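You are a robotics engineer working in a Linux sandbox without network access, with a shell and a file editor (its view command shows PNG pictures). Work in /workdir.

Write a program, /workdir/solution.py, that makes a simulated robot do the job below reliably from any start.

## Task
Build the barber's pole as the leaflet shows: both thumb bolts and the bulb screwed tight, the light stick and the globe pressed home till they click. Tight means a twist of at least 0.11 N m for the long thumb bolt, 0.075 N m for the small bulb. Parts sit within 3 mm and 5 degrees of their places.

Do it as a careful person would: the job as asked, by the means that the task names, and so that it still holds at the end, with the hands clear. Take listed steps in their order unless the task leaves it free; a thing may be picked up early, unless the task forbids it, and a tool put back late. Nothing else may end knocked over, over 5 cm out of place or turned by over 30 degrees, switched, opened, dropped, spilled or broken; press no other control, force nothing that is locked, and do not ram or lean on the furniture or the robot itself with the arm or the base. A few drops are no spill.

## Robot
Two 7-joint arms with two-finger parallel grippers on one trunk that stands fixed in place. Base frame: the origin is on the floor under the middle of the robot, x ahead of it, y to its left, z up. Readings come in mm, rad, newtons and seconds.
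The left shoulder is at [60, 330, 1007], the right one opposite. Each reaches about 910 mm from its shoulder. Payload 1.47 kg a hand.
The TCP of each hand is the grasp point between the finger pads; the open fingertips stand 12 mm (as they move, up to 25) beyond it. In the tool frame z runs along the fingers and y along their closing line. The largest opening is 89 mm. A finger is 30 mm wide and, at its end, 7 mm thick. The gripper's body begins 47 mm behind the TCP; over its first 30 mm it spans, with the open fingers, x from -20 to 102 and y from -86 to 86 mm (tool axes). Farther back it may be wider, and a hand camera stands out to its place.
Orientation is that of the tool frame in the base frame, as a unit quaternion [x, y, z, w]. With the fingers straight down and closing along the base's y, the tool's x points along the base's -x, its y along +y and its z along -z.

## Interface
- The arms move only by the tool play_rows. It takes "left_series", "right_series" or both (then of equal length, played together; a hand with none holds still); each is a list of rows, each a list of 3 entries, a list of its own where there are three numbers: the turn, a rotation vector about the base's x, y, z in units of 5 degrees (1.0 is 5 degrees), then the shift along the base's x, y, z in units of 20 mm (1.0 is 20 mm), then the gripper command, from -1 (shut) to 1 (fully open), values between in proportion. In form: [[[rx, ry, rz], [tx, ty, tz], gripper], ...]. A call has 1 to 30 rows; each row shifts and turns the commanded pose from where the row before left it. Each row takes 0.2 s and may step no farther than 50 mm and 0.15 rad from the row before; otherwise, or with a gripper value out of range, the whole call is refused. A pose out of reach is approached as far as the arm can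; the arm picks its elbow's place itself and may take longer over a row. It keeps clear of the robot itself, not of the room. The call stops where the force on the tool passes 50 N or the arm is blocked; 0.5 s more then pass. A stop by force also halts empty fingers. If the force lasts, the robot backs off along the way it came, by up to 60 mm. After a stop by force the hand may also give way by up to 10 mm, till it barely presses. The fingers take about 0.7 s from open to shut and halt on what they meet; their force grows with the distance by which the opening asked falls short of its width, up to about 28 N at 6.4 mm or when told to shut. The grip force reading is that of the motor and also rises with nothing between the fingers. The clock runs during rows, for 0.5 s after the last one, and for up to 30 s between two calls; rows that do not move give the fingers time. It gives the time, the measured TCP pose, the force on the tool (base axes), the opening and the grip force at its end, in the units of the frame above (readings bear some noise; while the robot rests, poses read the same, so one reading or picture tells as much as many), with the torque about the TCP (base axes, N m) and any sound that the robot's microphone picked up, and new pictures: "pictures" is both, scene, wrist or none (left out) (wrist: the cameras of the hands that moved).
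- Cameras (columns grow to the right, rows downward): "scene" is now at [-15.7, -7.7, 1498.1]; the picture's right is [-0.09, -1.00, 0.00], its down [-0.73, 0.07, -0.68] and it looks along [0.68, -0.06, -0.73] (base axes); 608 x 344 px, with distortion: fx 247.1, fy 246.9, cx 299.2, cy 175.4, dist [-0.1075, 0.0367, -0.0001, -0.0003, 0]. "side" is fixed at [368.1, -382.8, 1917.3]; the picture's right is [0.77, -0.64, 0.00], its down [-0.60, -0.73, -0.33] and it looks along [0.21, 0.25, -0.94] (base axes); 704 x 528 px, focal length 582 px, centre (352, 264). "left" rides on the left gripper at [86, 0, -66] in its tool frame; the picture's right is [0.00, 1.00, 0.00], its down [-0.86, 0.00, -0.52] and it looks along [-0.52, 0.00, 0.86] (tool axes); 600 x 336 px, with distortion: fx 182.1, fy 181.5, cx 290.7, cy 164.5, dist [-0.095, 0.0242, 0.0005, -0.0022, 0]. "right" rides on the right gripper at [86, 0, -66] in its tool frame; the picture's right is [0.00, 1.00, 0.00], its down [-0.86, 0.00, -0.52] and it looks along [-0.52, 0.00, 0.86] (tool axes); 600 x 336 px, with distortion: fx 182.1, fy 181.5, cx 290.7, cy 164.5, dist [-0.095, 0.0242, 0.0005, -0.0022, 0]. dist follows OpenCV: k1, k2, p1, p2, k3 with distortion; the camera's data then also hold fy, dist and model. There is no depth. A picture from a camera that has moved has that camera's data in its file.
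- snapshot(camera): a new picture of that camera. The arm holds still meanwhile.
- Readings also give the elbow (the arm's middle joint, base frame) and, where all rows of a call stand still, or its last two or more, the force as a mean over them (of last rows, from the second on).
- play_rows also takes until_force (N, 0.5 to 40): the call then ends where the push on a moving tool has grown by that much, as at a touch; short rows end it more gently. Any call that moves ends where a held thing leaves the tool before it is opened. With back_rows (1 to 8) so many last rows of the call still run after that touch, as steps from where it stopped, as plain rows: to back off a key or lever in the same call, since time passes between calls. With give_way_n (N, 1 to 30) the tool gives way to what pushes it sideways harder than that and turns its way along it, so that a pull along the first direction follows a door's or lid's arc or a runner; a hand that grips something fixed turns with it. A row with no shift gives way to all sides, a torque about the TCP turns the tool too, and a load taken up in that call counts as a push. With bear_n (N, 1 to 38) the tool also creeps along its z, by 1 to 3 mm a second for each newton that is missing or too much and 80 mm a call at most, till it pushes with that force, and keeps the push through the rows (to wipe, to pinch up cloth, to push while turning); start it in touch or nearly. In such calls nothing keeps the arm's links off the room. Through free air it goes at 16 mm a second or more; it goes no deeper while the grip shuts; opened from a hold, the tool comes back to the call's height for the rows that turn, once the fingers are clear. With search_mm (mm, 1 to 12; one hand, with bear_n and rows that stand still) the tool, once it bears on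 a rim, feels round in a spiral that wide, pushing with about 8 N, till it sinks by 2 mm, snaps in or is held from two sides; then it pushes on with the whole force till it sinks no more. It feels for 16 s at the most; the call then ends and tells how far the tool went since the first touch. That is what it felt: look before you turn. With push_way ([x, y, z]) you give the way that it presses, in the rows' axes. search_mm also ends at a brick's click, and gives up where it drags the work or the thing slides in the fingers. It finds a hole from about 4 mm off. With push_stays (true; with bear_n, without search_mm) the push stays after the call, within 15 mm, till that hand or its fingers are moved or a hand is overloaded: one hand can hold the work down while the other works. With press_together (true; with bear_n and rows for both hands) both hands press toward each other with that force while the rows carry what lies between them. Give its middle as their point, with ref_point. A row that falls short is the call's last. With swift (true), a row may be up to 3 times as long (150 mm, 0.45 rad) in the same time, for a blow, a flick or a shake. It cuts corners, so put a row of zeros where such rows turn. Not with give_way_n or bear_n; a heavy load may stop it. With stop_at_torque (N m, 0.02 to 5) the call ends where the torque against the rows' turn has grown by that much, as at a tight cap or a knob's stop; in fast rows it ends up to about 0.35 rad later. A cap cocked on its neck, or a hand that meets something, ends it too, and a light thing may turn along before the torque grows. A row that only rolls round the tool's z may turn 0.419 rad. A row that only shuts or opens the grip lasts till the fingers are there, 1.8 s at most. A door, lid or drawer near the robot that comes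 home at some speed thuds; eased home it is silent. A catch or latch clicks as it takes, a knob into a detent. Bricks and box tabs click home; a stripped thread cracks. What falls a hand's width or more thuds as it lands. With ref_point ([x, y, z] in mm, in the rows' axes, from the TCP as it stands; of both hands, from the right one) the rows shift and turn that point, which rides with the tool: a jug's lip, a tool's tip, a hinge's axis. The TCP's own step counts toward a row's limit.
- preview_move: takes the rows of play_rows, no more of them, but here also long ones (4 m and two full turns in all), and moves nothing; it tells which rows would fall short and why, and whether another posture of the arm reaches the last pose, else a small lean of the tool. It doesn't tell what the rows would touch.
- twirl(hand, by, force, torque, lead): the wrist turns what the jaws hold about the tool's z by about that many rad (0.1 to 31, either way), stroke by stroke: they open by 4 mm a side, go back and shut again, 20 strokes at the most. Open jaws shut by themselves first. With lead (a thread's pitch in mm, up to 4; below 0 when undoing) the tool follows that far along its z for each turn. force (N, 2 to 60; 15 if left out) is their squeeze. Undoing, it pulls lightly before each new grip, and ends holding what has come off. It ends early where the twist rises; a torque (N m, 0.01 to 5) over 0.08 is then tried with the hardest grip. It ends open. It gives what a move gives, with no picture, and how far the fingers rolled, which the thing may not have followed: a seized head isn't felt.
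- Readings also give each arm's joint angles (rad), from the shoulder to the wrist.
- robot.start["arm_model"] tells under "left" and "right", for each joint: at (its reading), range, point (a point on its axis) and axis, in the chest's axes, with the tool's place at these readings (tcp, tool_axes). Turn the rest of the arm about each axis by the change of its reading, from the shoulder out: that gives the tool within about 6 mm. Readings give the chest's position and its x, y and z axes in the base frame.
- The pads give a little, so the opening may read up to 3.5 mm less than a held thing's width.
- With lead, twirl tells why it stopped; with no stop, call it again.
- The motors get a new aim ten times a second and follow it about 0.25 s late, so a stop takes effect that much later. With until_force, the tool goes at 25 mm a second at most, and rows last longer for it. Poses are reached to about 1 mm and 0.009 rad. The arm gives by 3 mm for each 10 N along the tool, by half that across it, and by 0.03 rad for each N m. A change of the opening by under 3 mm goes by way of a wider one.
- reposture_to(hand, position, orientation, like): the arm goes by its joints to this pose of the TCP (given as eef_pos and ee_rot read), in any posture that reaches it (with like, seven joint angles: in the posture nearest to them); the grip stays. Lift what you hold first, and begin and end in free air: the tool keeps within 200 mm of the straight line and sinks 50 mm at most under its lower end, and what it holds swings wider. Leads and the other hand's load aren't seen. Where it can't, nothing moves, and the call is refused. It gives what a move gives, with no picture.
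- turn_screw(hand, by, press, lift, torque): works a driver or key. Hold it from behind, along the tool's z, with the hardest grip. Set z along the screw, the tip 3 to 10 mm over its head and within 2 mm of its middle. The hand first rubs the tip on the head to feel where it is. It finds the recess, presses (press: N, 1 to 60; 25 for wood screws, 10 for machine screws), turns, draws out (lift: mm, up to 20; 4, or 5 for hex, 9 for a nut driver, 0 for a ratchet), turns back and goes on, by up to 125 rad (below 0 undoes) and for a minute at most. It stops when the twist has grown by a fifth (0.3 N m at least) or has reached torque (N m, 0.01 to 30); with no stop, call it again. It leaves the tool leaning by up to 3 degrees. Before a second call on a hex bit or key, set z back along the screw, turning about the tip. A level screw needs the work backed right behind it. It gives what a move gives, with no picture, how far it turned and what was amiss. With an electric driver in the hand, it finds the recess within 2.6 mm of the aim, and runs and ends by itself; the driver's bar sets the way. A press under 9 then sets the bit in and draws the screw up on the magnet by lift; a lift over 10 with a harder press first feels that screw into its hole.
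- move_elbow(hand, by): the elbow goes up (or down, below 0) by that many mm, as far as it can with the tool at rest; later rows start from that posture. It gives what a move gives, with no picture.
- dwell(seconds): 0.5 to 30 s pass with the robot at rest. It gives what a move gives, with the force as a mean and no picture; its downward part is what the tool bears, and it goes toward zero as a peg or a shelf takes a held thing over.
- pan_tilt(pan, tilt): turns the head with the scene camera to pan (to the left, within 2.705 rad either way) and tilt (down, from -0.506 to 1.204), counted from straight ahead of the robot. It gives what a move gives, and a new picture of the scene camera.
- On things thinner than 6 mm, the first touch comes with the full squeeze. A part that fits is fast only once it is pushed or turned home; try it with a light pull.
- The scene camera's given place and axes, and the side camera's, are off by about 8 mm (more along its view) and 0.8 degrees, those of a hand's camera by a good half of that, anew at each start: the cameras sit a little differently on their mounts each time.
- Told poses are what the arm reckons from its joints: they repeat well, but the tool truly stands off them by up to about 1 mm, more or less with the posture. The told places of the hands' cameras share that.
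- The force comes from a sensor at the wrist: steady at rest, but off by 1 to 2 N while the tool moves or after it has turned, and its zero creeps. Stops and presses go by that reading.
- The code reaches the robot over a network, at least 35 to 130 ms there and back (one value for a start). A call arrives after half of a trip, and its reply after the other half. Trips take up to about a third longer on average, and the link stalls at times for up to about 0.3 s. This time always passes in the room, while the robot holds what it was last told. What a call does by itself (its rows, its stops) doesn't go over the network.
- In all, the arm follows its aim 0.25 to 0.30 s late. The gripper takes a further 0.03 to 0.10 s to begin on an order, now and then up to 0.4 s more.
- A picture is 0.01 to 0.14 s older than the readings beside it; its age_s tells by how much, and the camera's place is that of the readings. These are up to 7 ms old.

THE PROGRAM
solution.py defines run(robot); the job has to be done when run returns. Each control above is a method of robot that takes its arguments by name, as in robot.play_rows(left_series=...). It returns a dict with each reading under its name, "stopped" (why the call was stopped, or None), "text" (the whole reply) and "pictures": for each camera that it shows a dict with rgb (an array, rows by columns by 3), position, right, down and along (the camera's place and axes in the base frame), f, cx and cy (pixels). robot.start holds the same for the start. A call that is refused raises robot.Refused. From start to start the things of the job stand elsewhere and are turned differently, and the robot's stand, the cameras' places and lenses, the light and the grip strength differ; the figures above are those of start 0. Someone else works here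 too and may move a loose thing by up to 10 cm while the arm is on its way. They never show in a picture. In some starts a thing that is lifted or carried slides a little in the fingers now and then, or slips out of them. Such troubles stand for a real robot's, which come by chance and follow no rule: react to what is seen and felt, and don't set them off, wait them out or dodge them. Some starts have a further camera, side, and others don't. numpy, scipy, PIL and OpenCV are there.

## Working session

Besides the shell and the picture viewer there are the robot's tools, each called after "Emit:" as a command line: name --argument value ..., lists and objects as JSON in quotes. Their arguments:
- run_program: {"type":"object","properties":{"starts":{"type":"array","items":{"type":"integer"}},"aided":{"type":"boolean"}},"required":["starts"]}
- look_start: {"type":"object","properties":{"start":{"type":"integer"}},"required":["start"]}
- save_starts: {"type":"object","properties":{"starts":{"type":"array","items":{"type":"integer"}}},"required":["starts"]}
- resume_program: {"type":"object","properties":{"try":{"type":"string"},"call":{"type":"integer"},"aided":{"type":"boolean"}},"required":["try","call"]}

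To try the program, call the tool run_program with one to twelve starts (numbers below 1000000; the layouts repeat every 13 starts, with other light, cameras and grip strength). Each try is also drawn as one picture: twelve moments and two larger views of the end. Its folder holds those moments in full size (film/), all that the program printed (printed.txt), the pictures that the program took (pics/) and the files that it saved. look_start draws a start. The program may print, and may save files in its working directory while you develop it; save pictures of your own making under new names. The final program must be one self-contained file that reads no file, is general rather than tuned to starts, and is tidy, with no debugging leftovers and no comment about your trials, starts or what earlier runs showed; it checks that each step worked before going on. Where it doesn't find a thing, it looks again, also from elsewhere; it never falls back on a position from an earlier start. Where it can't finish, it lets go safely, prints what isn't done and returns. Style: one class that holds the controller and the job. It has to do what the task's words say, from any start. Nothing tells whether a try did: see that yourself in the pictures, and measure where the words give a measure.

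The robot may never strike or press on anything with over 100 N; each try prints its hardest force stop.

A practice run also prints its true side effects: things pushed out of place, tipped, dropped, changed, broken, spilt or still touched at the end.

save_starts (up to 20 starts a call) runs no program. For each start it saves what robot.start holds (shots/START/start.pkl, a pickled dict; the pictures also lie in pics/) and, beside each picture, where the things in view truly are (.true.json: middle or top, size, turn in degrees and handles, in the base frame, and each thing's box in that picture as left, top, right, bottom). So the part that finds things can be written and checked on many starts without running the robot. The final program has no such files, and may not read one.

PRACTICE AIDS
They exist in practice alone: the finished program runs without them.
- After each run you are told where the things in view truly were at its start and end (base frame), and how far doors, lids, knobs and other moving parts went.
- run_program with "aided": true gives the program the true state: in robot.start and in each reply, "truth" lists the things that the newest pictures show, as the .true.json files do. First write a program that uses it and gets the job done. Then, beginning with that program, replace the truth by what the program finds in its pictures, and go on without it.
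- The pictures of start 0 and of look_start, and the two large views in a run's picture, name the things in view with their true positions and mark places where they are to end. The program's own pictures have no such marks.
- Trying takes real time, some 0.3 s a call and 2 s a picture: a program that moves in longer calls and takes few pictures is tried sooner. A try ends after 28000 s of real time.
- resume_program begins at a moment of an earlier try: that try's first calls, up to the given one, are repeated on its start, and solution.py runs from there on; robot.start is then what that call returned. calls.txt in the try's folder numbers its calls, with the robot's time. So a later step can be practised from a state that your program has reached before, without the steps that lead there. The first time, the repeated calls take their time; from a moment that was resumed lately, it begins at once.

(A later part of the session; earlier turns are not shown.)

```bash
cd /workdir && wc -l m/*.py dev.py && cat m/50_job.py
```

```text
   26 m/00_head.py
   74 m/01_shapes.py
  213 m/02_util.py
  232 m/10_motion.py
  133 m/30_edges.py
  197 m/40_survey.py
  572 m/50_job.py
   90 dev.py
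 1537 total

    def settle(self, views, name, guess):
        """How a part rests that is somewhere about this pose: on a level, or else propped up. Gives its pose and score."""
        middle, long = height_of(name) / 2 * np.eye(6)[2], height_of(name) > 100
        shape, (centre, axes) = shape_of(name, z=-middle[2]), shifted(guess, middle)

        def fit(pose, *grids):
            pose, score = self.search(views, shape, pose, *grids, inertia=0.0005)
            foot = shifted(pose, -middle)
            sunk = pose[0][2] < self.table + resting(shape, pose[1])[0] - 4
            taken = any(norm(foot[0] - other[0]) < 10 for other in self.things.values())
            return pose, 0 if sunk or taken else score * self.tint(views, name, foot)

        def slide(pose, *grids):
            return fit(pose, *(flat_steps(turn(UP, -heading(pose[1][:, 2])) @ pose[1], steps) for steps in grids))

        if long and not upright(guess):
            attitudes, wide = [axes, turn(UP, 180) @ axes], grid(x=(30, 3), y=(6, 1.5), c=(6, 1.5))
        else:
            attitudes = [axes for _, axes in self.standing(name, 0)[::4] + self.lying(name, 24) * (not long)]
            wide = grid(x=(14, 2), y=(14, 2), c=(8, 8))
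        levels = {round(top) for x, y, top, radius in [(*centre[:2], self.table, 0), *self.obstacles()]
                  if top < self.table + 38 and norm(centre[:2] - (x, y)) < radius + 15}
        found = [slide((centre, axes), wide)] + [slide((np.r_[centre[:2], level + resting(shape, axes)[0]], axes), wide)
                                                 for axes, level in product(attitudes, levels)]
        near = grid(x=(2, 1), y=(2, 1), c=(1, 0.5) if long else (6, 2))
        found = [slide(pose, near, 0.4 * near) for pose, _ in sorted(found, key=lambda item: -item[1])[:3]]
        leaning = grid(x=(24, 2), y=(4, 1), b=(24, 2)), grid(y=(3, 1), z=(10, 1), a=(5, 1) if long else (24, 3))
        propped = [fit(pose, *(size * steps for size in (1, 0.4, 0.15) for steps in leaning)) for pose, _ in found]
        found += [(pose, score - 0.06) for pose, score in propped if not upright(pose)]
        pose, score = max(found, key=lambda item: item[1])
        return shifted(pose, -middle), score * min(1, 0.45 * len(views))

    def examine(self, name, guess):
        """Look closely where a part may be. Gives its pose and score."""
        centre = guess[0] + height_of(name) / 2 * guess[1][:, 2]
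        hand = self.nearest_hand(centre)
        over = np.r_[centre[:2], max(self.table + 240, self.headroom(centre, centre) + 150)]
        back = np.clip((self.distance(hand, centre) - 430) / 2, -60, 70)
        views = [view for x, y in ((back / 2, -100), (back + 70, 0), (back / 2, 100), (back - 40, 0))
                 for view in self.look_from(over - turn(UP, self.bearing(hand, over)) @ (x, y, 0), hand, y / 3)]
        pose, score = self.settle(views, name, guess)
        self.note('examine', name, score, pose)
        return pose, score

    def whereabouts(self, name, height, ahead):
        """Where a missing part may be: wherever the table looks changed."""
        chart = self.survey(height, ahead)
        score, rack = self.scan(chart, 'rack', self.standing('rack', heading(self.things['rack'][1][:, 0])))[0]
        if score > 0.2 and norm(rack[0] - self.things['rack'][0]) > 5:
            self.map_rack(rack)
            if name in RACKED:
                yield self.things.pop(name)
        found = self.scan(chart, name, self.standing(name, 0) + self.lying(name, 3 if height_of(name) > 100 else 10), self.first_chart)
        yield from (pose for score, pose in found[:4] if score > 0.08)
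        yield self.scan(chart, name, self.standing(name, 0))[0][1]

    def relocate(self, name, last):
        """Find a part that was moved or has fallen; last is where it may still be, if anywhere."""
        self.things.pop(name, None)
        best = self.examine(name, last) if last else (None, 0)
        for height, ahead in ((360, 0), (420, 50), (340, -40)):
            guesses = self.whereabouts(name, height, ahead)
            while best[1] < 0.38 and (guess := next(guesses, None)):
                best = max(best, self.examine(name, guess), key=lambda found: found[1])
            if best[1] > 0.26:
                self.things[name] = best[0]
                return
        raise RuntimeError(f'the {name} is not to be seen')

    # ---------------------------------------------------------------- choosing a grasp

    @staticmethod
    def grasp(name, yaw, lean, depth, hold):
        """The tool's pose in the part's own axes, with the part's axis this far from the fingertips."""
        step, axes = STEPS[name], tool_axes(yaw, lean)
        overhang = depth * abs(axes[2, 2]) + 15 * abs(axes[2, 0]) + 1
        return max(hold, step.low + overhang) * UP - (fingertip(step.width) - depth) * axes[:, 2], axes

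    def seat(self, name, height=None):
        """The part's pose on the pole, or over that with its foot at this height on the base."""
        x, y, z = STEPS[name].seat
        return self.by_base(x, y, height or z), self.things['base'][1]

    @staticmethod
    def lookout(name, over):
        """From the tool's pose over the mouth: a pose further back, from which the camera sees the mouth."""
        way = over[1][:, 2] * (1, 1, 0)
        return moved(over, 22 * UP - (45 + STEPS[name].opening / 4) * way / norm(way))

    def hangs_free(self, name, grasp):
        """Whether the part keeps clear of the pole between the lookout and the mouth."""
        mouth = self.seat(name, STEPS[name].mouth)
        over, pole = chain(mouth, grasp), np.array(posts(self.pole(), self.things['base']))
        way = np.linspace(mouth[0], mouth[0] + self.lookout(name, over)[0] - over[0], 8)
        tall = pole[pole[:, 2] > mouth[0][2] + 15]
        return (norm(way[:, None, :2] - tall[:, :2]) - tall[:, 3]).min(initial=99) > shape_of(name)[0][5] + 7

    def rate(self, hand, obstacles, gap, part, grasp, *more):
        """What it costs to bring the hand to a part in this pose, or None where there is no room for it."""
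        pose = chain(part, grasp)
        askew = abs(wrap(heading(pose[1][:, 2]) - self.bearing(hand, pose[0]))) * norm(pose[1][:2, 2])
        room = min(self.clearance(each, gap, obstacles) for each in (pose, *more)) if askew < 50 else 0
        if room < 0.5:
            return None
        lifted = raised(pose, self.cruise_height()) if upright(part) else moved(pose, 90 * UP)
        cost = ((askew / 20) ** 2 + np.interp(room, (0, 3, 14), (13, 4, 0)) + 30 * abs(pose[1][2, 1])
                + max(0, 270 - self.wrist_room(hand, pose)) / 10)
        return SimpleNamespace(cost=cost, grasp=grasp, reached=cache(lambda: self.reaches(hand, pose, lifted, *more)))

    def takes(self, name, part, anyhow=False):
        """The ways to take a part from this pose so that it can be fitted, or else anyhow; the best first."""
        step, obstacles, standing = STEPS[name], self.obstacles(but=name), upright(part)
        parts, holds = [part], {step.hold: step.width}
        if standing:
            leans = range(-20, 70, 5) if anyhow else (60, 65) if name in FROM_THE_SIDE else range(10, 70, 5)
        else:
            leans = range(-160, 170, 10) if anyhow else range(60 if name in FROM_THE_SIDE else 10, 95, 5)
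            if kind_of(name) in REVERSIBLE and not anyhow:
                parts.append(chain(part, (height_of(name) * UP, turn(X, 180))))
            if anyhow:
                holds |= {hold: 2 * shape_of(name)[0][5] for hold in range(30, step.hold - 20, 25)}
        hands = [hand for hand in HANDS if self.mount[hand].any() and self.distance(hand, part[0]) < 1000]
        found = []
        for part, lean, yaw in product(parts, leans, sides_of(name)):
            _, cant, rise = (part[1] @ tool_axes(yaw, lean))[2]
            for hand, (hold, width) in product(hands, holds.items()) if abs(cant) < 0.52 and rise < -0.35 else []:
                for depth in [17] if standing else [17, 13, 10, 7, 5, 3, 1.5, 0]:
                    grasp = self.grasp(name, yaw, lean, depth, hold)
                    if take := self.rate(hand, obstacles, step.opening + width - step.width, part, grasp):
                        vars(take).update(hand=hand, part=part, yaw=yaw, width=width, manner=(lean, depth, hold))
                        take.cost += self.distance(hand, part[0]) / 200 + 30 / (depth + 2)
                        take.cost += 0 if anyhow and not standing else abs(lean - step.lean) / 8
                        found.append(take)
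                        break
        return sorted(found, key=lambda take: take.cost)

    def puts(self, name, spot, obstacles, hand, manner):
        """The ways to bring a part that is held in this manner to a spot on the table, or else to its seat."""
        step, found = STEPS[name], {}
        for yaw in sides_of(name) if not spot or upright(spot) else [180 * (manner[0] < 0)]:
            grasp = self.grasp(name, yaw, *manner)
            if spot:
                found[yaw] = self.rate(hand, obstacles, step.width + 4, spot, grasp)
            elif self.hangs_free(name, grasp):
                found[yaw] = self.rate(hand, obstacles, step.width + 4, self.seat(name, step.seat[2] + step.fall), grasp,
                                       self.lookout(name, chain(self.seat(name, step.mouth), grasp)))
        return sorted(((yaw, put) for yaw, put in found.items() if put), key=lambda item: item[1].cost)

    def best_way(self, name, takes, spot=None):
        """The best way to bring a part by one of these takes to a spot on the table or to its seat, if there is one."""
        puts, plan, least = cache(partial(self.puts, name, spot, self.obstacles(but=name))), None, np.inf
        for take in takes:
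            cost = take.cost + max(self.distance(take.hand, pose[0]) for pose in (take.part, spot or self.seat(name))) / 200
            for yaw, put in puts(take.hand, take.manner) if cost < least and take.reached() else []:
                if cost + put.cost < least and (name != 'crown' or (take.yaw - yaw) % 180 == 0) and put.reached():
                    least = cost + put.cost
                    plan = SimpleNamespace(cost=least, hand=take.hand, part=take.part, width=take.width,
                                           take=take.grasp, put=put.grasp, spot=spot)
        return plan

    def free_spots(self, name, pose):
        """Poses just over the open table for a part that stands or lies as in this pose, the most open and near first."""
        tilt = 0 if pose[1][2, 2] > 0.7 else min(tilts_of(name), default=0)
        others, spots = self.obstacles(but=name), []
        for x, y, yaw in product(range(-140, 1, 35), range(-350, 351, 50), (0, -130, 130) if tilt else [0]):
            height, axes = resting(shape_of(name), self.things['base'][1] @ turn(UP, yaw) @ turn(Y, tilt))
            middle = self.by_base(x, y, height + 3)
            spot = middle - height_of(name) / 2 * axes[:, 2] * (1, 1, 0), axes
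            own = np.array(posts(shape_of(name), spot))
            room = (cdist(own[:, :2], others[:, :2]) - own[:, 3:] - others[:, 3]).min()
            if room > 20 and self.in_base_axes(own[:, :2])[:, 0].min() > -TABLE_BEFORE_BASE:
                reach = self.distance(self.nearest_hand(middle), middle)
                spots.append((max(reach, 560) + norm(middle - pose[0]) / 4 - 2 * min(room, 90), spot))
        return [spot for _, spot in sorted(spots, key=lambda item: item[0])]

    def plan(self, name):
        """The best way to fit a part; where there is none, to set it down where it can be taken better."""
        def detours():
            takes = self.takes(name, self.things[name], anyhow=True)
            for spot in self.free_spots(name, self.things[name])[:80]:
                there = self.best_way(name, takes, spot)
                if onward := there and self.best_way(name, self.takes(name, spot)):
                    there.cost += onward.cost
                    yield there

        plan = (self.best_way(name, self.takes(name, self.things[name]))
                or min(islice(detours(), 5), key=lambda way: way.cost, default=None))
        if not plan:
            raise RuntimeError(f'there is no way to take the {name}')
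        self.things[name] = plan.part
        return plan

    # ---------------------------------------------------------------- taking a part

    def racked(self, name):
        return name in RACKED and norm(relative(self.things['rack'], self.things[name])[0] - RACKED[name]) < 8

    def sight(self, view, name, reach, limit=1):
        """Measure a part where it rests, within reach of where it is thought to be. Gives its pose and score."""
        pose = self.things[name]
        swing = min(3, 200 / height_of(name))
        turns = name == 'crown' or not upright(pose)
        grids = [flat_steps(pose[1], grid(x=shift, y=shift, c=(swing * turns, pitch))) * limit
                 for shift, pitch in (((reach, 1), swing), ((0.5, 0.5), swing / 3))]
        doubt = np.r_[norm(pose[1][:2].T), swing * turns * abs(pose[1][2])] * limit
        rack = shape_of('rack', *np.negative(RACKED[name])) if self.racked(name) else ()
        return self.measure(view, name, pose, grids, doubt, rack)

    def confirm(self, name, reach):
        """See that a part still stands where it is thought to be, and note its exact place."""
        view = self.look()
        if name == 'plate' and self.racked(name):
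            # Edge on, the plate is a few of many like lines; the rack tells which.
            grids = grid(x=(reach, 1), y=(reach, 1)), grid(x=(2, 0.5), y=(2, 0.5), c=(3, 0.5))
            self.map_rack(self.search([view], SHAPES['rack'], self.things['rack'], *grids)[0])
            reach = 1
        pose, score = self.sight(view, name, reach)
        self.note('sight', name, score, pose)
        if score < (0.15 if not upright(pose) else 0.4 if name == 'plate' else 0.25):
            raise LookupError(f'the {name} is not where it was')
        self.things[name] = pose

    def take(self, name, plan):
        standing, opening = upright(self.things[name]), STEPS[name].opening - STEPS[name].width + plan.width

        def grasp(above=0):
            return moved(chain(self.things[name], plan.take), above * UP)

        self.travel(plan.hand, grasp(55))
        self.grip(max(opening, 60 * standing))
        self.approach(grasp(55))
        self.confirm(name, 12 if standing else 4)
        self.grip(opening)
        self.move(grasp(30), until_force=4)
        if not self.move(grasp(), pace=4, until_force=4):
            self.shift(0.7 * UP)
        self.confirm(name, 3 if standing else 1)
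        if norm(grasp()[0] - self.tool()[0]) > 5:
            raise LookupError(f'the {name} is not between the fingers')
< truncated lines 251-286 >
...core = self.measure(view, name, self.load(), [near], freedom * (1, 1, 0, 0, 0, 2))
        slid, better = self.measure(view, name, still, [far], freedom * (1, 1, 2, 0, 0, 2))
        self.held.pose = relative(self.tool(), slid if better > score + 0.07 else still)
        self.note('hold', name, score, self.load())

    # ---------------------------------------------------------------- fitting a part

    def sight_pole(self, view, behind=()):
        """Measure where the pole stands now."""
        pose, score = self.search([view], self.pole(), self.things['base'], grid(x=(9, 1), y=(9, 1)),
                                  grid(x=(1, 0.5), y=(1, 0.5), c=(6, 1.5)), behind=behind)
        self.note('pole', 'base', score, pose, self.pole(), behind)
        self.things['base'] = self.refine([view], self.pole(), pose, (1, 1, 0, 0, 0, 1), behind)

    def aim(self, name):
        """The tool's pose that holds the part's foot just at its mouth, from a picture of both."""
        step = STEPS[name]
        view = self.look()
        self.check_hold(view)
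        behind = shape_of(name, *relative(self.things['base'], self.load())[0])[:2]
        self.sight_pole(view, behind)
        reach = 50 if name == 'crown' else 5
        mouth = [solid for solid in self.pole()
                 if abs(solid[4] - step.mouth) < 11 and norm(np.subtract(solid[1:3], step.seat[:2])) < reach]
        frame = self.refine([view], mouth, self.things['base'], (0.6, 0.6, 0, 0, 0, name == 'crown'), self.pole() + behind)
        self.note('mouth', 'base', 0, frame, mouth, self.pole() + behind)
        target = chain(frame, (np.r_[step.seat[:2], step.mouth], np.eye(3)))
        axes = self.load()[1]
        swing = np.degrees(np.cross(axes[:, 2], UP))
        if name in TURNED:
            swing[2] = wrap(heading(target[1][:, 0]) - heading(axes[:, 0]), 180)
        axes = turn(swing, 1) @ self.tool()[1]
        return target[0] - axes @ self.held.pose[0], axes

    def low_way(self, goal, bow):
        """Stations (x, y, z, yaw) that take the held part just over what is in the way, this far beside the straight line."""
        (place, axes), name = self.tool(), self.held.name
        share, radius = np.linspace(0, 1, 40), radius_of(name)
        yaws = share * (wrap(self.bearing(self.hand, goal[0]) - self.bearing(self.hand, place))
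                        + self.wrist_roll(self.hand, goal) - self.wrist_roll(self.hand, self.tool()))
        aside = bow * turn(UP, heading(goal[0] - place)) @ Y
        places = np.linspace(place, goal[0], 40) + np.outer(np.interp(share, (0, 0.2, 0.8, 1), (0, 1, 1, 0)), aside)
        balls = np.vstack([gripper_balls(STEPS[name].width), np.r_[self.held.pose[0] + (radius - 14) * axes[2], radius]])
        obstacles = self.obstacles()
        floors = np.array([self.floor((spot, turn(UP, yaw) @ axes), balls, obstacles) for spot, yaw in zip(places, yaws)])
        floors[-1] = max(floors[-1], goal[0][2])
        places[:, 2] = (floors - 2 * (norm(places[:, None, :2] - places[:, :2]) - 10).clip(0)).max(1)
        return np.vstack([np.r_[place, 0], np.c_[places, yaws]])

    def risk(self, way):
        """What a way risks should the part slip: the longer, the higher and the nearer to the table's edge, the more."""
        near_edge = (60 - TABLE_BEFORE_BASE - self.in_base_axes(way[:, :2])[:, 0]).clip(0)
        reach = norm(way[:, :2] - self.arms[self.hand].shoulder[:2])
        awkward = abs(reach - reach.clip(min(*reach[[0, -1]], 520), max(*reach[[0, -1]], 700)))
        return norm(np.diff(way[:, :3], axis=0)) @ (20 + (way[:, 2] - way[0, 2]).clip(0) + 2 * near_edge + 2 * awkward)[1:]

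    def carry(self, goal):
        """Bring the held part to this pose of the tool: low and gently, unless it has to be turned upright."""
        if upright(self.load()):
            way = min((self.low_way(goal, bow) for bow in range(-120, 121, 40)), key=self.risk)
            length = np.r_[0, norm(np.diff(way, axis=0) * (1, 1, 1, 2)).cumsum()]
            marks = np.linspace(0, length[-1], int(length[-1] / 12) + 2)
            rows = [self.row(step[:3], step[3] * UP) for step in np.diff([np.interp(marks, length, axis) for axis in way.T]).T]
            if not all(self.play(rows[first:first + 30]) for first in range(0, len(rows), 30)):
                raise LookupError('the way is not free')
        else:
            high = self.headroom(self.tool()[0], goal[0]) + norm(self.held.pose[0]) + 80
            self.shift(60 * UP, pace=12)
            self.move(self.aloft(self.tool(), high))
            self.hover(goal, high)
        self.approach(goal)

    def foot_height(self):
        return self.load()[0][2] - self.things['base'][0][2]

    def lower(self, depth, force=3, **options):
        """Lower the held part till it touches. Gives how far it went."""
        before = self.foot_height()
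        while self.shift(-min(depth - (before - self.foot_height()), 110) * UP, pace=4, until_force=force, **options):
            if before - self.foot_height() > depth - 2:
                break
        return before - self.foot_height()

    def clicked(self):
        return 'snap' in self.sounds or 'click' in self.sounds

    def feel_in(self, name, over):
        """Bring the part down from over its mouth; where it catches, try a little to each side."""
        step = STEPS[name]
        home = step.seat[2] + step.fall
        beyond = 0 if step.fall else 6
        self.move(moved(over, 20 * UP), until_force=5)
        for height in (14, 9, 4):
            if not self.shift((over[0] + height * UP - self.tool()[0]) * (0.5, 0.5, 1), until_force=3):
                break
        else:
            self.lower(self.foot_height() - home + beyond)
        for _ in range(5):
            if step.fall and home + step.slack < self.foot_height() < step.mouth - 5:
                self.lower(self.foot_height() - home, 4, give_way_n=1)
            place, caught = self.tool()[0], self.foot_height()
            if self.clicked() or caught < home + step.slack:
                return True
            nearly, walls = caught < home + 5, []
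            spots = [(1.1, angle) for angle in (0, 180, 60, 240, 120, 300)]
            for radius, angle in spots + [(2.2, angle) for angle in range(0, 360, 36) if not nearly] + [(0, 0)]:
                aside = radius * turn(UP, heading(over[1][:, 2]) + angle) @ X
                self.shift(2.5 * UP)
                self.shift((place + aside - self.tool()[0]) * (1, 1, 0))
                walls.append(-aside @ self.now[f'{self.hand}_force'])
                self.lower(self.foot_height() - home + beyond)
                if self.clicked() or self.foot_height() < caught - 2:
                    break
            else:
                self.note('walls', name, np.mean(walls), self.load())
                return nearly or (np.mean(walls) > 2 and not step.fall)
        return False

    def press_home(self):
        """Press harder and harder till the part clicks."""
        for force in (6, 10, 15, 20, 26):
            if not self.clicked():
                self.shift(-12 * UP, pace=1, until_force=force)
        return self.clicked()

    def let_go(self):
        width, self.held = self.held.width, None
        self.grip(width + 4)
        self.shift(45 * UP, pace=8)

    def inspect(self, name):
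        """See from the side that a part has come to rest on its seat."""
        seat = self.seat(name)[0]
        eye = np.r_[seat[:2], max(self.table + 290, seat[2] + height_of(name) + 130)]
        leans = (50, 35) if self.distance(self.hand, seat) > 600 else (25,)
        views = (view for rise, yaw, lean in product((0, 50), (0, -35, 35), leans) for view in self.look_from(
            eye + turn(UP, self.bearing(self.hand, seat) + yaw) @ (-2.6 * lean, 0, rise), self.hand, yaw, lean=lean))
        view = next(views, None) or self.look()
        self.sight_pole(view, shape_of(name, *STEPS[name].seat))
        behind = displaced(self.pole(), *np.negative(STEPS[name].seat))
        grids = [grid(y=(2, 0.5), z=(20, 0.5)) + (0, 0, 18, 0, 0, 0)]
        pose, score = self.measure(view, name, self.seat(name), grids, (0.3, 0.3, 2, 0.3, 0.3, 0), behind)
        self.note('seat', name, score, pose, None, behind)
        return pose, score > SEATED_SCORE.get(name, 0.36) and pose[0][2] - self.seat(name)[0][2] < 4.5

    def put(self, name, plan):
        """Bring the held part to its seat and let it go."""
        self.carry(self.lookout(name, chain(self.seat(name, STEPS[name].mouth), plan.put)))
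        for _ in range(3):
            over = self.aim(name)
            if self.feel_in(name, over) and (name not in CLICKING or self.press_home()):
                return self.let_go()
            self.rise(over[0][2] + 22, pace=8)
            self.approach(self.lookout(name, over))
        raise LookupError(f'the {name} does not go into its place')

    def way_out(self):
        """A pose of the tool that sets the held part on the open table, or else where it came from."""
        name, (place, axes) = self.held.name, self.load()
        grasp = relative(self.load(), self.tool())
        for spot, _ in self.free_spots(name, self.load()) if upright(self.load()) else []:
            pose = spot, turn(UP, self.bearing(self.hand, spot) - self.bearing(self.hand, place)) @ axes
            end = self.rate(self.hand, self.obstacles(), STEPS[name].opening, pose, grasp)
            if end and end.cost < 8 and end.reached():
                return chain(pose, grasp)
        return chain(self.held.stand, grasp)

    def set_down(self, pose=None):
        """Set down what is held, with the tool in this pose if one is given."""
        if self.held:
            with suppress(LookupError):
                self.carry(moved(pose or self.way_out(), 70 * UP))
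                self.lower(78)
                self.things[self.held.name] = self.load()
                self.let_go()

    def fit(self, name):
        """Take one part to its place on the pole, also where it gets moved or dropped on the way."""
        for _ in range(8):
            plan, self.sounds = self.plan(name), ''
            try:
                self.take(name, plan)
                if plan.spot:
                    self.set_down(chain(plan.spot, plan.put))
                else:
                    self.put(name, plan)
            except LookupError as trouble:
                print(trouble)
                self.set_down()
            if self.held:
                break
            last = self.things.get(name)
            if norm((self.tool()[0] - self.seat(name)[0])[:2]) < 35:
                last, seated = self.inspect(name)
                if seated and (name not in CLICKING or self.clicked()):
                    self.things.pop(name, None)
                    self.fitted[name] = STEPS[name].seat
                    return
            self.relocate(name, last)
        raise RuntimeError(f'the {name} could not be fitted')

    # ---------------------------------------------------------------- screwing

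    def roll(self, degrees, gap):
        """Set the fingers, then turn about the tool's own axis; clockwise from above is positive."""
        self.jaws[self.hand] = gap
        count = int(abs(degrees) // 23) + 1
        self.play([self.row()] + [self.row(swing=self.tool()[1][:, 2] * degrees / count)] * count)

    def twist(self, axis):
        """The torque against a clockwise turn about the upright line through axis."""
        lever = np.cross(self.tool()[0] - axis, self.now[f'{self.hand}_force']) / 1000
        return self.now[f'{self.hand}_torque'][2] + lever[2]

    def screw(self, name):
        """Spin the part down with a light grip that slips at the end, then tighten it with a hard one."""
        thread, width = THREADS[name], STEPS[name].width
        tips = self.fitted[name][2] + thread.tips
        hand = self.nearest_hand(self.seat(name)[0])

        def station(axis, lean):
            axes = tool_axes(self.bearing(hand, axis), lean)
            return axis + 6 * UP - (fingertip(width) - 6) * axes[:, 2], axes

        axis = self.seat(name, tips)[0]
        lean = next((lean for lean in range(20) if self.reaches(hand, moved(station(axis, lean), 12 * UP))), 20)
        above = moved(station(axis, 30), 55 * UP)
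        self.travel(hand, above)
        self.grip(width + 26)
        self.move(above)
        view = self.look()
        self.sight_pole(view)
        head = shape_of(name, *self.fitted[name])[1:]
        frame, score = self.search([view], head, self.things['base'], grid(x=(3, 0.5), y=(3, 0.5)))
        self.note('head', 'base', score, frame, head)
        axis = chain(frame, (np.r_[self.fitted[name][:2], tips], UP))[0]
        self.grip(width + 10)
        self.move(moved(station(axis, lean), 20 * UP))
        self.move(station(axis, lean), pace=8)
        for degrees in (-90, -47):
            self.jaws[hand] = width - 2.5
            self.play([self.row()] * 4, give_way_n=1)
            self.roll(degrees, width + 8)
        strokes = int(thread.turns * 360 / 274) + 1
        for _ in range(5):
            for stroke in range(strokes):
                self.roll(274, width - 3)
                self.roll(-274 if stroke < strokes - 1 else -155, width + 8)
            slack = self.twist(axis)
            self.grip(0)
            turned = 0
            while turned < 24 and self.twist(axis) - slack < 1.45 * thread.tight:
                self.shift((0, 0, 0), -2 * UP)
                turned += 2
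            if self.twist(axis) - slack > 1.2 * thread.tight:
                break
            self.roll(-119 - turned, width + 8)
            strokes = 1
        else:
            self.grip(width + 8)
            raise RuntimeError(f'the {name} does not come tight')
        self.grip(width + 8)
        self.shift(20 * UP, pace=8)
        self.move(above)
        self.fitted[name] = np.subtract(self.fitted[name], thread.sink * UP)
        self.tightened.append(name)

    # ---------------------------------------------------------------- the job

    def build(self):
        self.find_everything()
        for name in STEPS:
            self.fit(name)
            if name in THREADS and name != 'bolt 1':
                for part in THREADS:
                    if part in self.fitted and part not in self.tightened:
                        self.screw(part)

    def run(self):
        try:
            self.build()
        except (RuntimeError, LookupError, self.robot.Refused) as trouble:
            steps = [f'fit the {name}' for name in STEPS if name not in self.fitted]
            steps += [f'tighten the {name}' for name in THREADS if name not in self.tightened]
            print(f'Stopped: {trouble}. Not done:', ', '.join(steps))
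            self.set_down()
            if self.held:
                with suppress(LookupError):
                    self.lower(300)
                    self.let_go()
        self.park()

    def note(self, *a): pass


def run(robot):
    PoleBuilder(robot).run()
```

```bash
cd /workdir && sed -n 245,292p m/50_job.py; cat m/00_head.py m/01_shapes.py dev.py
```

```text
            self.grip(opening)
            raise LookupError(f'the fingers did not close on the {name}')
        self.measure_grip(name, max(plan.width, self.gap()))

    def measure_grip(self, name, width):
        """Note how a part sits in the fingers, which have just centred and squared it."""
        view, standing = self.look(), upright(self.things[name])
        place, axes = relative(view.tool, self.things[name])
        hold = -place @ axes[:, 2]
        between = (place + hold * axes[:, 2]) * (1, 0, 1)
        if name != 'globe':
            axes = turn(np.cross(Y, axes[:, 2]), np.degrees(axes[1, 2])) @ axes
        self.things[name] = chain(view.tool, (between - hold * axes[:, 2], axes))
        pose = self.sight(view, name, 2, self.freedom(name) * (1, standing, 1, 1, 1, 1))[0]
        self.note('hold', name, 0, pose)
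        pose = relative(view.tool, pose)
        off_middle = standing * np.clip(pose[0][1], -1.5, 1.5) / 2
        self.mount[self.hand][0] -= off_middle
        self.held = SimpleNamespace(name=name, pose=moved(pose, -off_middle * Y), width=width, stand=self.things.pop(name))

    @staticmethod
    def freedom(name):
        """The steps of a held part that the camera can tell; it sees the plate only edge on."""
        return np.array([1, name != 'plate', name != 'plate', 0, 0, name == 'crown'])

    def check_hold(self, view):
        """Measure how the part sits in the fingers; it counts as slid only where that fits clearly better."""
        name, freedom = self.held.name, self.freedom(self.held.name)
        level = turn(UP, 90 - heading(self.tool()[1][:, 1])) @ self.load()[1]
        near, far = (flat_steps(level, steps * freedom) for steps in (
            grid(x=(1, 0.5), y=(1, 0.5)), grid(x=(4, 0.5), z=(16, 1)) - (0, 0, 11, 0, 0, 0)))
        still, score = self.measure(view, name, self.load(), [near], freedom * (1, 1, 0, 0, 0, 2))
        slid, better = self.measure(view, name, still, [far], freedom * (1, 1, 2, 0, 0, 2))
        self.held.pose = relative(self.tool(), slid if better > score + 0.07 else still)
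        self.note('hold', name, score, self.load())

    # ---------------------------------------------------------------- fitting a part

    def sight_pole(self, view, behind=()):
        """Measure where the pole stands now."""
        pose, score = self.search([view], self.pole(), self.things['base'], grid(x=(9, 1), y=(9, 1)),
                                  grid(x=(1, 0.5), y=(1, 0.5), c=(6, 1.5)), behind=behind)
        self.note('pole', 'base', score, pose, self.pole(), behind)
        self.things['base'] = self.refine([view], self.pole(), pose, (1, 1, 0, 0, 0, 1), behind)

    def aim(self, name):
        """The tool's pose that holds the part's foot just at its mouth, from a picture of both."""
        step = STEPS[name]
"""Build the barber's pole: find the parts with the hand cameras, then fit them by sight and feel.

Lengths are in mm and angles in degrees, but for joint angles. A pose is a pair (place, axes).
"""
from collections import namedtuple
from contextlib import suppress
from functools import cache, partial
from itertools import islice, product
from types import SimpleNamespace

import cv2
import numpy as np
from scipy.optimize import least_squares
from scipy.spatial.distance import cdist
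from scipy.spatial.transform import Rotation

HANDS = ('left', 'right')
X, Y, UP = np.eye(3)
ROUGH_TABLE_HEIGHT = 740.0
TABLE_BEFORE_BASE = 195.0
CAMERA_IN_TOOL = np.array([86.0, 0.0, -66.0])
FULLY_OPEN = 89.0
CELL = 2.0

# Least and greatest joint angles: the elbow stays up, clear of the furniture, and the wrist doesn't flip.
SAFE_JOINTS = (-3, -1, -0.3, 0.72, -2.2, -3, -3), (3, 3, 0.3, 3.2, 2.2, 3, 3)

# Shapes are lists of solids (kind, x, y, bottom, top, a, b), in mm from the middle of a thing's foot,
# with x toward its back. A box has half sides a and b; the others are round, with radius a and bore b.
SHAPES = {
    'base': [('rod', 0, 0, 10, 36, 62, 0), ('rod', 0, 0, 37, 39.5, 22.4, 0), ('rod', 0, 0, 43, 58, 10.9, 8),
             ('rod', 0, 45, 36, 58, 10.9, 8), ('rod', 0, -45, 36, 58, 10.9, 8),
             ('box', -45, 0, 36, 44, 6, 29.2), ('box', -45, 0, 36, 44, 2.8, 25.8)],
    'rack': [('box', 0, 0, 0, 9, 52, 97.5), ('rod', 33, 78, 9, 69, 6.5, 0), ('rod', 33, 26, 9, 69, 6.5, 0),
             ('rod', 33, -26, 9, 40, 11, 0), ('rod', 33, -78, 9, 40, 11, 0), ('rod', -31, -78, 9, 39, 11, 0),
             ('rod', -31, -18, 9, 21, 10.3, 6.6), ('box', -33, 58, 9, 19, 4.5, 28.8)],
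    'leaflet': [('box', 158, 0, -1, 0, 150, 210), ('rod', 52, -160.5, 0, 0.1, 33.5, 13)],
    'ring': [('rod', 0, 0, 0, 5, 19.4, 11.2), ('rod', 0, 0, 5, 20, 15.7, 10.9)],
    'stick': [('rod', 0, 0, 0, 124, 6.9, 0), ('rod', 0, 0, 127.8, 128, 5.55, 0)],
    'drum': [('rod', 0, 0, 0, 118, 18.8, 16.5)],
    'bush': [('rod', 0, 0, 0, 6, 16.4, 7.5), ('rod', 0, 0, 6, 16, 18.7, 7.4)],
    'tube': [('glass', 0, 0, 0, 150, 24.6, 0)],
    'collar': [('rod', 0, 0, 0, 18, 28.8, 26.3)],
    'pillar': [('steel', 0, 0, 0, 142, 6.5, 4.15)],
    'crown': [('rod', 0, 0, 0, 14, 28.8, 0), ('rod', 0, 0, 24, 38, 11.5, 7.1),
              ('rod', 0, 45, 0, 14.5, 11.6, 4.2), ('rod', 0, -45, 0, 14.5, 11.6, 4.2)],
    'bolt': [('rod', 0, 0, 0, 155, 3, 0), ('rod', 0, 0, 155, 173, 9, 0)],
    'bulb': [('rod', 0, 0, 0, 14, 6, 0), ('ball', 0, 0, 13.5, 41, 10.8, 0), ('rod', 0, 0, 41, 42.5, 8, 0)],
    'globe': [('rod', 0, 0, 0, 12, 15.8, 0), ('ball', 0, 0, 9, 65, 28.1, 0)],
    'plate': [('box', 0, 0, 0, 34, 1.7, 25)],
}

# Where the rack keeps its parts.
RACKED = {'stick': (-31, -78, 9), 'pillar 1': (33, -78, 9), 'pillar 2': (33, -26, 9),
          'bolt 1': (33, 26, 9), 'bolt 2': (33, 78, 9), 'plate': (-33, 58, 9)}

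# The tilts at which a fallen part may lie, where that is not only on its side.
FALLEN = {'ring': (104, 180), 'bush': (90, 180), 'crown': (), 'bolt': (87.7,), 'globe': (69, 95, 120, 145, 180)}
REVERSIBLE = ('drum', 'tube', 'collar', 'pillar')

# A circle (radius, height) on each loose thing, and its colour against the table: log red, blue and brightness.
TINTS = {'base': (33, 36, 0.62, 0, -0.6), 'rack': (12, 9, 0.11, -0.23, 0.1), 'collar': (27.7, 14, 0.12, -0.38, -0.1),
         'drum': (17.7, 118, 0.03, 0, 0.2), 'ring': (13.5, 18, 0.15, -0.68, 0.2), 'bush': (13, 16, -0.3, 0.45, -0.3),
         'crown': (19, 22, 0, 0.02, -0.15), 'globe': (12, 40, 0.02, 0, 0.5), 'tube': (8, 75, -0.05, 0, -0.15),
         'bulb': (4, 32, 0.06, -0.13, 0.5)}
FALLEN_TINTS = {'bolt': (4, 164, 0.16, -0.65, 0), 'bulb': (3, 7, 0.16, -0.55, -0.1), 'globe': (14, 3, 0.12, -0.42, 0),
                'ring': TINTS['ring'], 'bush': TINTS['bush'], 'collar': TINTS['collar']}

# The leaflet's steps in their order.
# width, opening: of the fingers on the part and around it; hold: where they take it, above its foot;
# low: the lowest that they may come on it; lean: of the tool, if there is a choice;
# seat: where the part's foot comes to rest, in the base's axes; mouth: the height at which it first meets the pole;
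# slack: within this of its seat nothing can catch it; fall: how far it slides by itself, where fingers can't follow.
Step = namedtuple('Step', 'width opening hold low lean seat mouth slack fall', defaults=[0])
STEPS = {
    'ring': Step(33, 52, 13, 5, 30, (0, 0, 43), 58, 7),
    'stick': Step(14, 30, 117, 0, 30, (0, 0, 43), 63, 9),
    'drum': Step(38, 52, 104, 0, 30, (0, 0, 48), 171, 7),
    'bush': Step(38, 52, 11, 6, 30, (0, 0, 160), 171, 3),
    'tube': Step(50, 66, 135, 0, 30, (0, 0, 36), 176, 1.5),
    'collar': Step(59, 75, 9, 3, 65, (0, 0, 36), 186, 8, 31),
    'pillar 1': Step(14, 28, 134, 0, 30, (0, 45, 44), 58, 7),
    'pillar 2': Step(14, 28, 134, 0, 30, (0, -45, 44), 58, 7),
    'crown': Step(23, 62, 31, 25, 30, (0, 0, 180), 186, 2.5),
    'bolt 1': Step(20, 34, 160, 0, 30, (0, 45, 43), 195, 8, 17),
    'bolt 2': Step(20, 34, 160, 0, 30, (0, -45, 43), 195, 8, 17),
    'bulb': Step(22, 40, 30, 19, 30, (0, 0, 210), 218, 4),
    'globe': Step(56, 74, 37, 0, 30, (0, 0, 204), 248, 8),
    'plate': Step(50, 66, 26, 11, 60, (-45, 0, 36), 44, 4),
}
FROM_THE_SIDE = ('collar', 'plate')
TURNED = ('crown', 'plate')
CLICKING = ('stick', 'globe')

# How well a seated part's edges must match, where they are fainter or more easily mistaken than most.
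SEATED_SCORE = {'crown': 0.27, 'tube': 0.27, 'plate': 0.44}

# turns, sink: from resting to tight; tips: the fingertips' height on the part; tight: N m.
Thread = namedtuple('Thread', 'turns sink tips tight')
THREADS = {'bolt 1': Thread(4, 4, 161, 0.11), 'bolt 2': Thread(4, 4, 161, 0.11), 'bulb': Thread(2, 5, 19, 0.075)}


import pickle,time,traceback
np.set_printoptions(precision=1,suppress=True,linewidth=200)
NAMES={'base':'pole base','ring':'drive ring','stick':'light stick','drum':'striped drum','bush':'top bush','tube':'clear tube','collar':'brass collar','pillar':'hollow pillar','crown':'pole crown','bolt':'long thumb bolt','bulb':'small bulb','globe':'white globe','plate':'name plate'}
LIMIT=1300; WATCH=False; DROPS=False
class Dev(PoleBuilder):
    def __init__(s,robot):
        s.f=open('log.txt','w'); s.rec=[]; s.n=0; s.notes=[]; s.truth=[]; s.last={}; s.states={}; s.cur=''; s.pecks={}; s.shelf=(999,0)
        super().__init__(robot)
    def log(s,*a): print(f"[{s.n} {s.now['t']:.0f}]",*a,file=s.f,flush=True)
    def tr(s,name,p):
        T=[t for t in s.truth if t['name']==NAMES.get(name.split()[0])]
        if not T: return ''
        t=min(T,key=lambda t:norm(np.array(t['centre'][:2])-p[:2]))
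        return f"T{np.r_[t['centre'][:2],t['foot_top_z'][0]]-p} y{t['yaw']+90:.0f} t{t['tilt']}" if t['tilt']<20 else f"C{t['centre']} y{t['yaw']:.0f} t{t['tilt']}"
    def watch(s,o):
        if 'truth' not in o: return
        s.truth=o['truth']
        for t in s.truth:
            if t['name'] in('hollow pillar','long thumb bolt') or t['name'] not in NAMES.values(): continue
            c=np.array(t['centre']); l=s.last.get(t['name']); s.last[t['name']]=c
            if l is not None and norm(c-l)>2.5 and not (s.held and NAMES[s.held.name.split()[0]]==t['name']): s.log('  MOVED',t['name'],l,c,'tilt',t['tilt'],'tcp',s.tool()[0])
    def call(s,control,**k):
        s.n+=1; held=s.held
        if s.n>LIMIT: raise SystemError('limit')
        try: super().call(control,**k)
        except s.robot.Refused as e: s.log('REFUSED',control,e); raise
        finally:
            o=s.now; h=s.hand; s.watch(o)
            if 'base' in s.things:
                e=relative(s.things['base'],(np.array(o['right_elbow']),np.eye(3)))[0]; s.shelf=min(s.shelf,(int(norm(np.maximum(e-(-527,-466,390),0))),s.n))
            if o.get('heard'): s.log('  HEARD',o['heard'])
            if 'until_force' in k: s.pecks[s.cur]=s.pecks.get(s.cur,0)+1
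            s.log('   .',h[0],control[:4],{a:b for a,b in k.items() if a in('until_force','give_way_n')} or '',s.tool()[0],'F',np.array(o[h+'_force']),'Tz',o[h+'_torque'][2],'gap',s.gap(),o[h+'_finger_force'],'j3',o[h+'_joint angles'][2],f"foot {relative(s.things['base'],s.load())[0]} {s.tr(s.held.name,s.load()[0])}" if s.held else '',('STOP' if 'until_force' in k else 'HARD '+o['stopped'][:150]) if o['stopped'] else '')
    def look(s):
        s.n+=1; o=s.robot.snapshot(camera=s.hand); s.watch(o); p=o['pictures'][s.hand]
        if WATCH:
            if not s.rec: s.robot.pan_tilt(pan=-2.1,tilt=0.7)
            q=s.robot.snapshot(camera='scene'); g=cv2.blur(q['pictures']['scene']['rgb'][185:290,225:420].astype('f4'),(5,5)); g/=g.mean(); s.g0=getattr(s,'g0',g); s.log('WATCH',round(float(abs(g-s.g0).mean()),2))
        s.rec.append(dict(label=f'{s.n} {s.cur}',hand=s.hand,pose=s.tool(),gap=s.gap(),pic=p,truth=s.truth,mount=s.mount[s.hand].copy(),notes=[]))
        return s.prepare(s.hand,p,s.tool(),s.gap())
    def note(s,tag,name,score,pose,shape=None,behind=()):
        s.log(tag,name,f'dz {pose[0][2]-s.seat(name)[0][2]:.1f}' if tag=='seat' else '',f'{score:.2f}',pose[0],'tilt',np.degrees(pose[1][:2,2]),f'yaw {heading(pose[1][:,0]):.1f}',s.tr(name,pose[0]))
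        if tag=='examine': s.log('    mid',pose[0]+height_of(name)/2*pose[1][:,2],f'az {heading(pose[1][:,2]):.0f} tilt {np.degrees(np.arccos(min(1,pose[1][2,2]))):.1f}')
        s.rec[-1]['notes'].append((tag,name,score,pose,shape or shape_of(name),behind))
    def scan(s,chart,name,*a):
        t=time.time(); R=super().scan(chart,name,*a); r=R[0]; s.log('scan',name,f'{r[0]:.2f}',r[1][0],r[1][1][:,2],f'yaw {heading(r[1][1][:,0]):.0f}',s.tr(name,r[1][0]),f'2nd {R[1][0]:.2f} {time.time()-t:.1f}s'); return R
    def fit_mount(s,h,V,*a):
        r=super().fit_mount(h,V,*a); s.log('mount',h,len(V),s.mount[h],r[0],f'{heading(r[1][:,0]):.1f}'); return r
    def save(s,key):
        s.states[key]=(s.n,pickle.dumps({k:getattr(s,k) for k in('mount','jaws','hand','table','things','clutter','fitted','tightened')}))
    def plan(s,name):
        s.cur=name; s.save(name); t=time.time(); r=super().plan(name); s.log('PLAN',name,r.hand,f'lean {np.degrees(np.arccos(-r.put[1][2,2])):.0f}',f"take {heading((s.things[name][1]@r.take[1])[:,2]):.0f} put {heading(r.put[1][:,2]):.0f} {time.time()-t:.1f}s",r.spot and r.spot[0],f'cant {np.degrees((s.things[name][1]@r.take[1])[2,1]):.0f} w{r.width:.0f}'); return r
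    def carry(s,goal):
        n=s.held.name; s.rng=getattr(s,'rng',None) or np.random.default_rng(int(abs(s.mount['right'][0])*1e4)); s.dr=getattr(s,'dr',[])
        if DROPS and n not in s.dr and s.rng.random()<DROPS.get(n,DROPS.get(kind_of(n),0)): s.fuse=(s.rng.uniform(25,90),99) if s.rng.random()<.6 else (999,int(s.rng.uniform(6,30)))
        s.dr.append(n); super().carry(goal); s.fuse=0
    fuse=0
    def play(s,rows,**k):
        if s.fuse:
            n=s.held.name; f=min(s.fuse[1],len(rows)-1,int((np.maximum.accumulate(np.cumsum([r[1][2]*20 for r in rows]))<s.fuse[0]).sum())); s.fuse=0; s.jaws[s.hand]=STEPS[n].width+3; s.things[n]=s.held.stand; s.held=None
            super().play(rows[:f]+[[a,b,s.row()[2]] for a,b,c in rows[f:f+3]]); s.log('DROP',n,f); raise LookupError('d '+n)
        return super().play(rows,**k)
    def fit(s,name):
        s.tries=0
        try: super().fit(name); s.log('RESULT ok',name,s.tries)
        except RuntimeError as e:
            s.log('RESULT',name,repr(e),s.tries)
            if not DROPS or kind_of(name) not in('bolt','bulb','globe','collar','bush'): raise
            print(e); s.set_down()
            if s.held: s.let_go()
    def take(s,name,plan):
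        s.tries+=1
        if DROPS and s.tries>5: raise RuntimeError('too many '+name)
        super().take(name,plan)
    def examine(s,name,pose):
        k=len(s.rec); r=super().examine(name,pose)
        if len(s.rec)>k: s.rec[-1]['exam']=(name,pose,len(s.rec)-k,s.table,dict(s.things),dict(s.fitted))
        return r
    def survey(s,*a):
        k=len(s.rec); r=super().survey(*a); s.save('x'); s.rec[-1]['survey']=(s.cur,len(s.rec)-k,s.states['x'][1],r.corners); return r
    def screw(s,name):
        if DROPS and name!='bulb': s.tightened.append(name); return
        s.cur='screw '+name; s.save(s.cur); s.log('SCREW',name); super().screw(name)
def run(robot):
    b=Dev(robot)
    try: b.run(); print('end',{k:v for k,v in b.pecks.items() if v>12})
    except Exception as e: traceback.print_exc(file=b.f); print('FAILED',b.cur,repr(e)[:150])
    b.log('shelf',b.shelf); b.f.close(); pickle.dump(b.rec,open('rec.pkl','wb')); pickle.dump(b.states,open('states.pkl','wb'))
```

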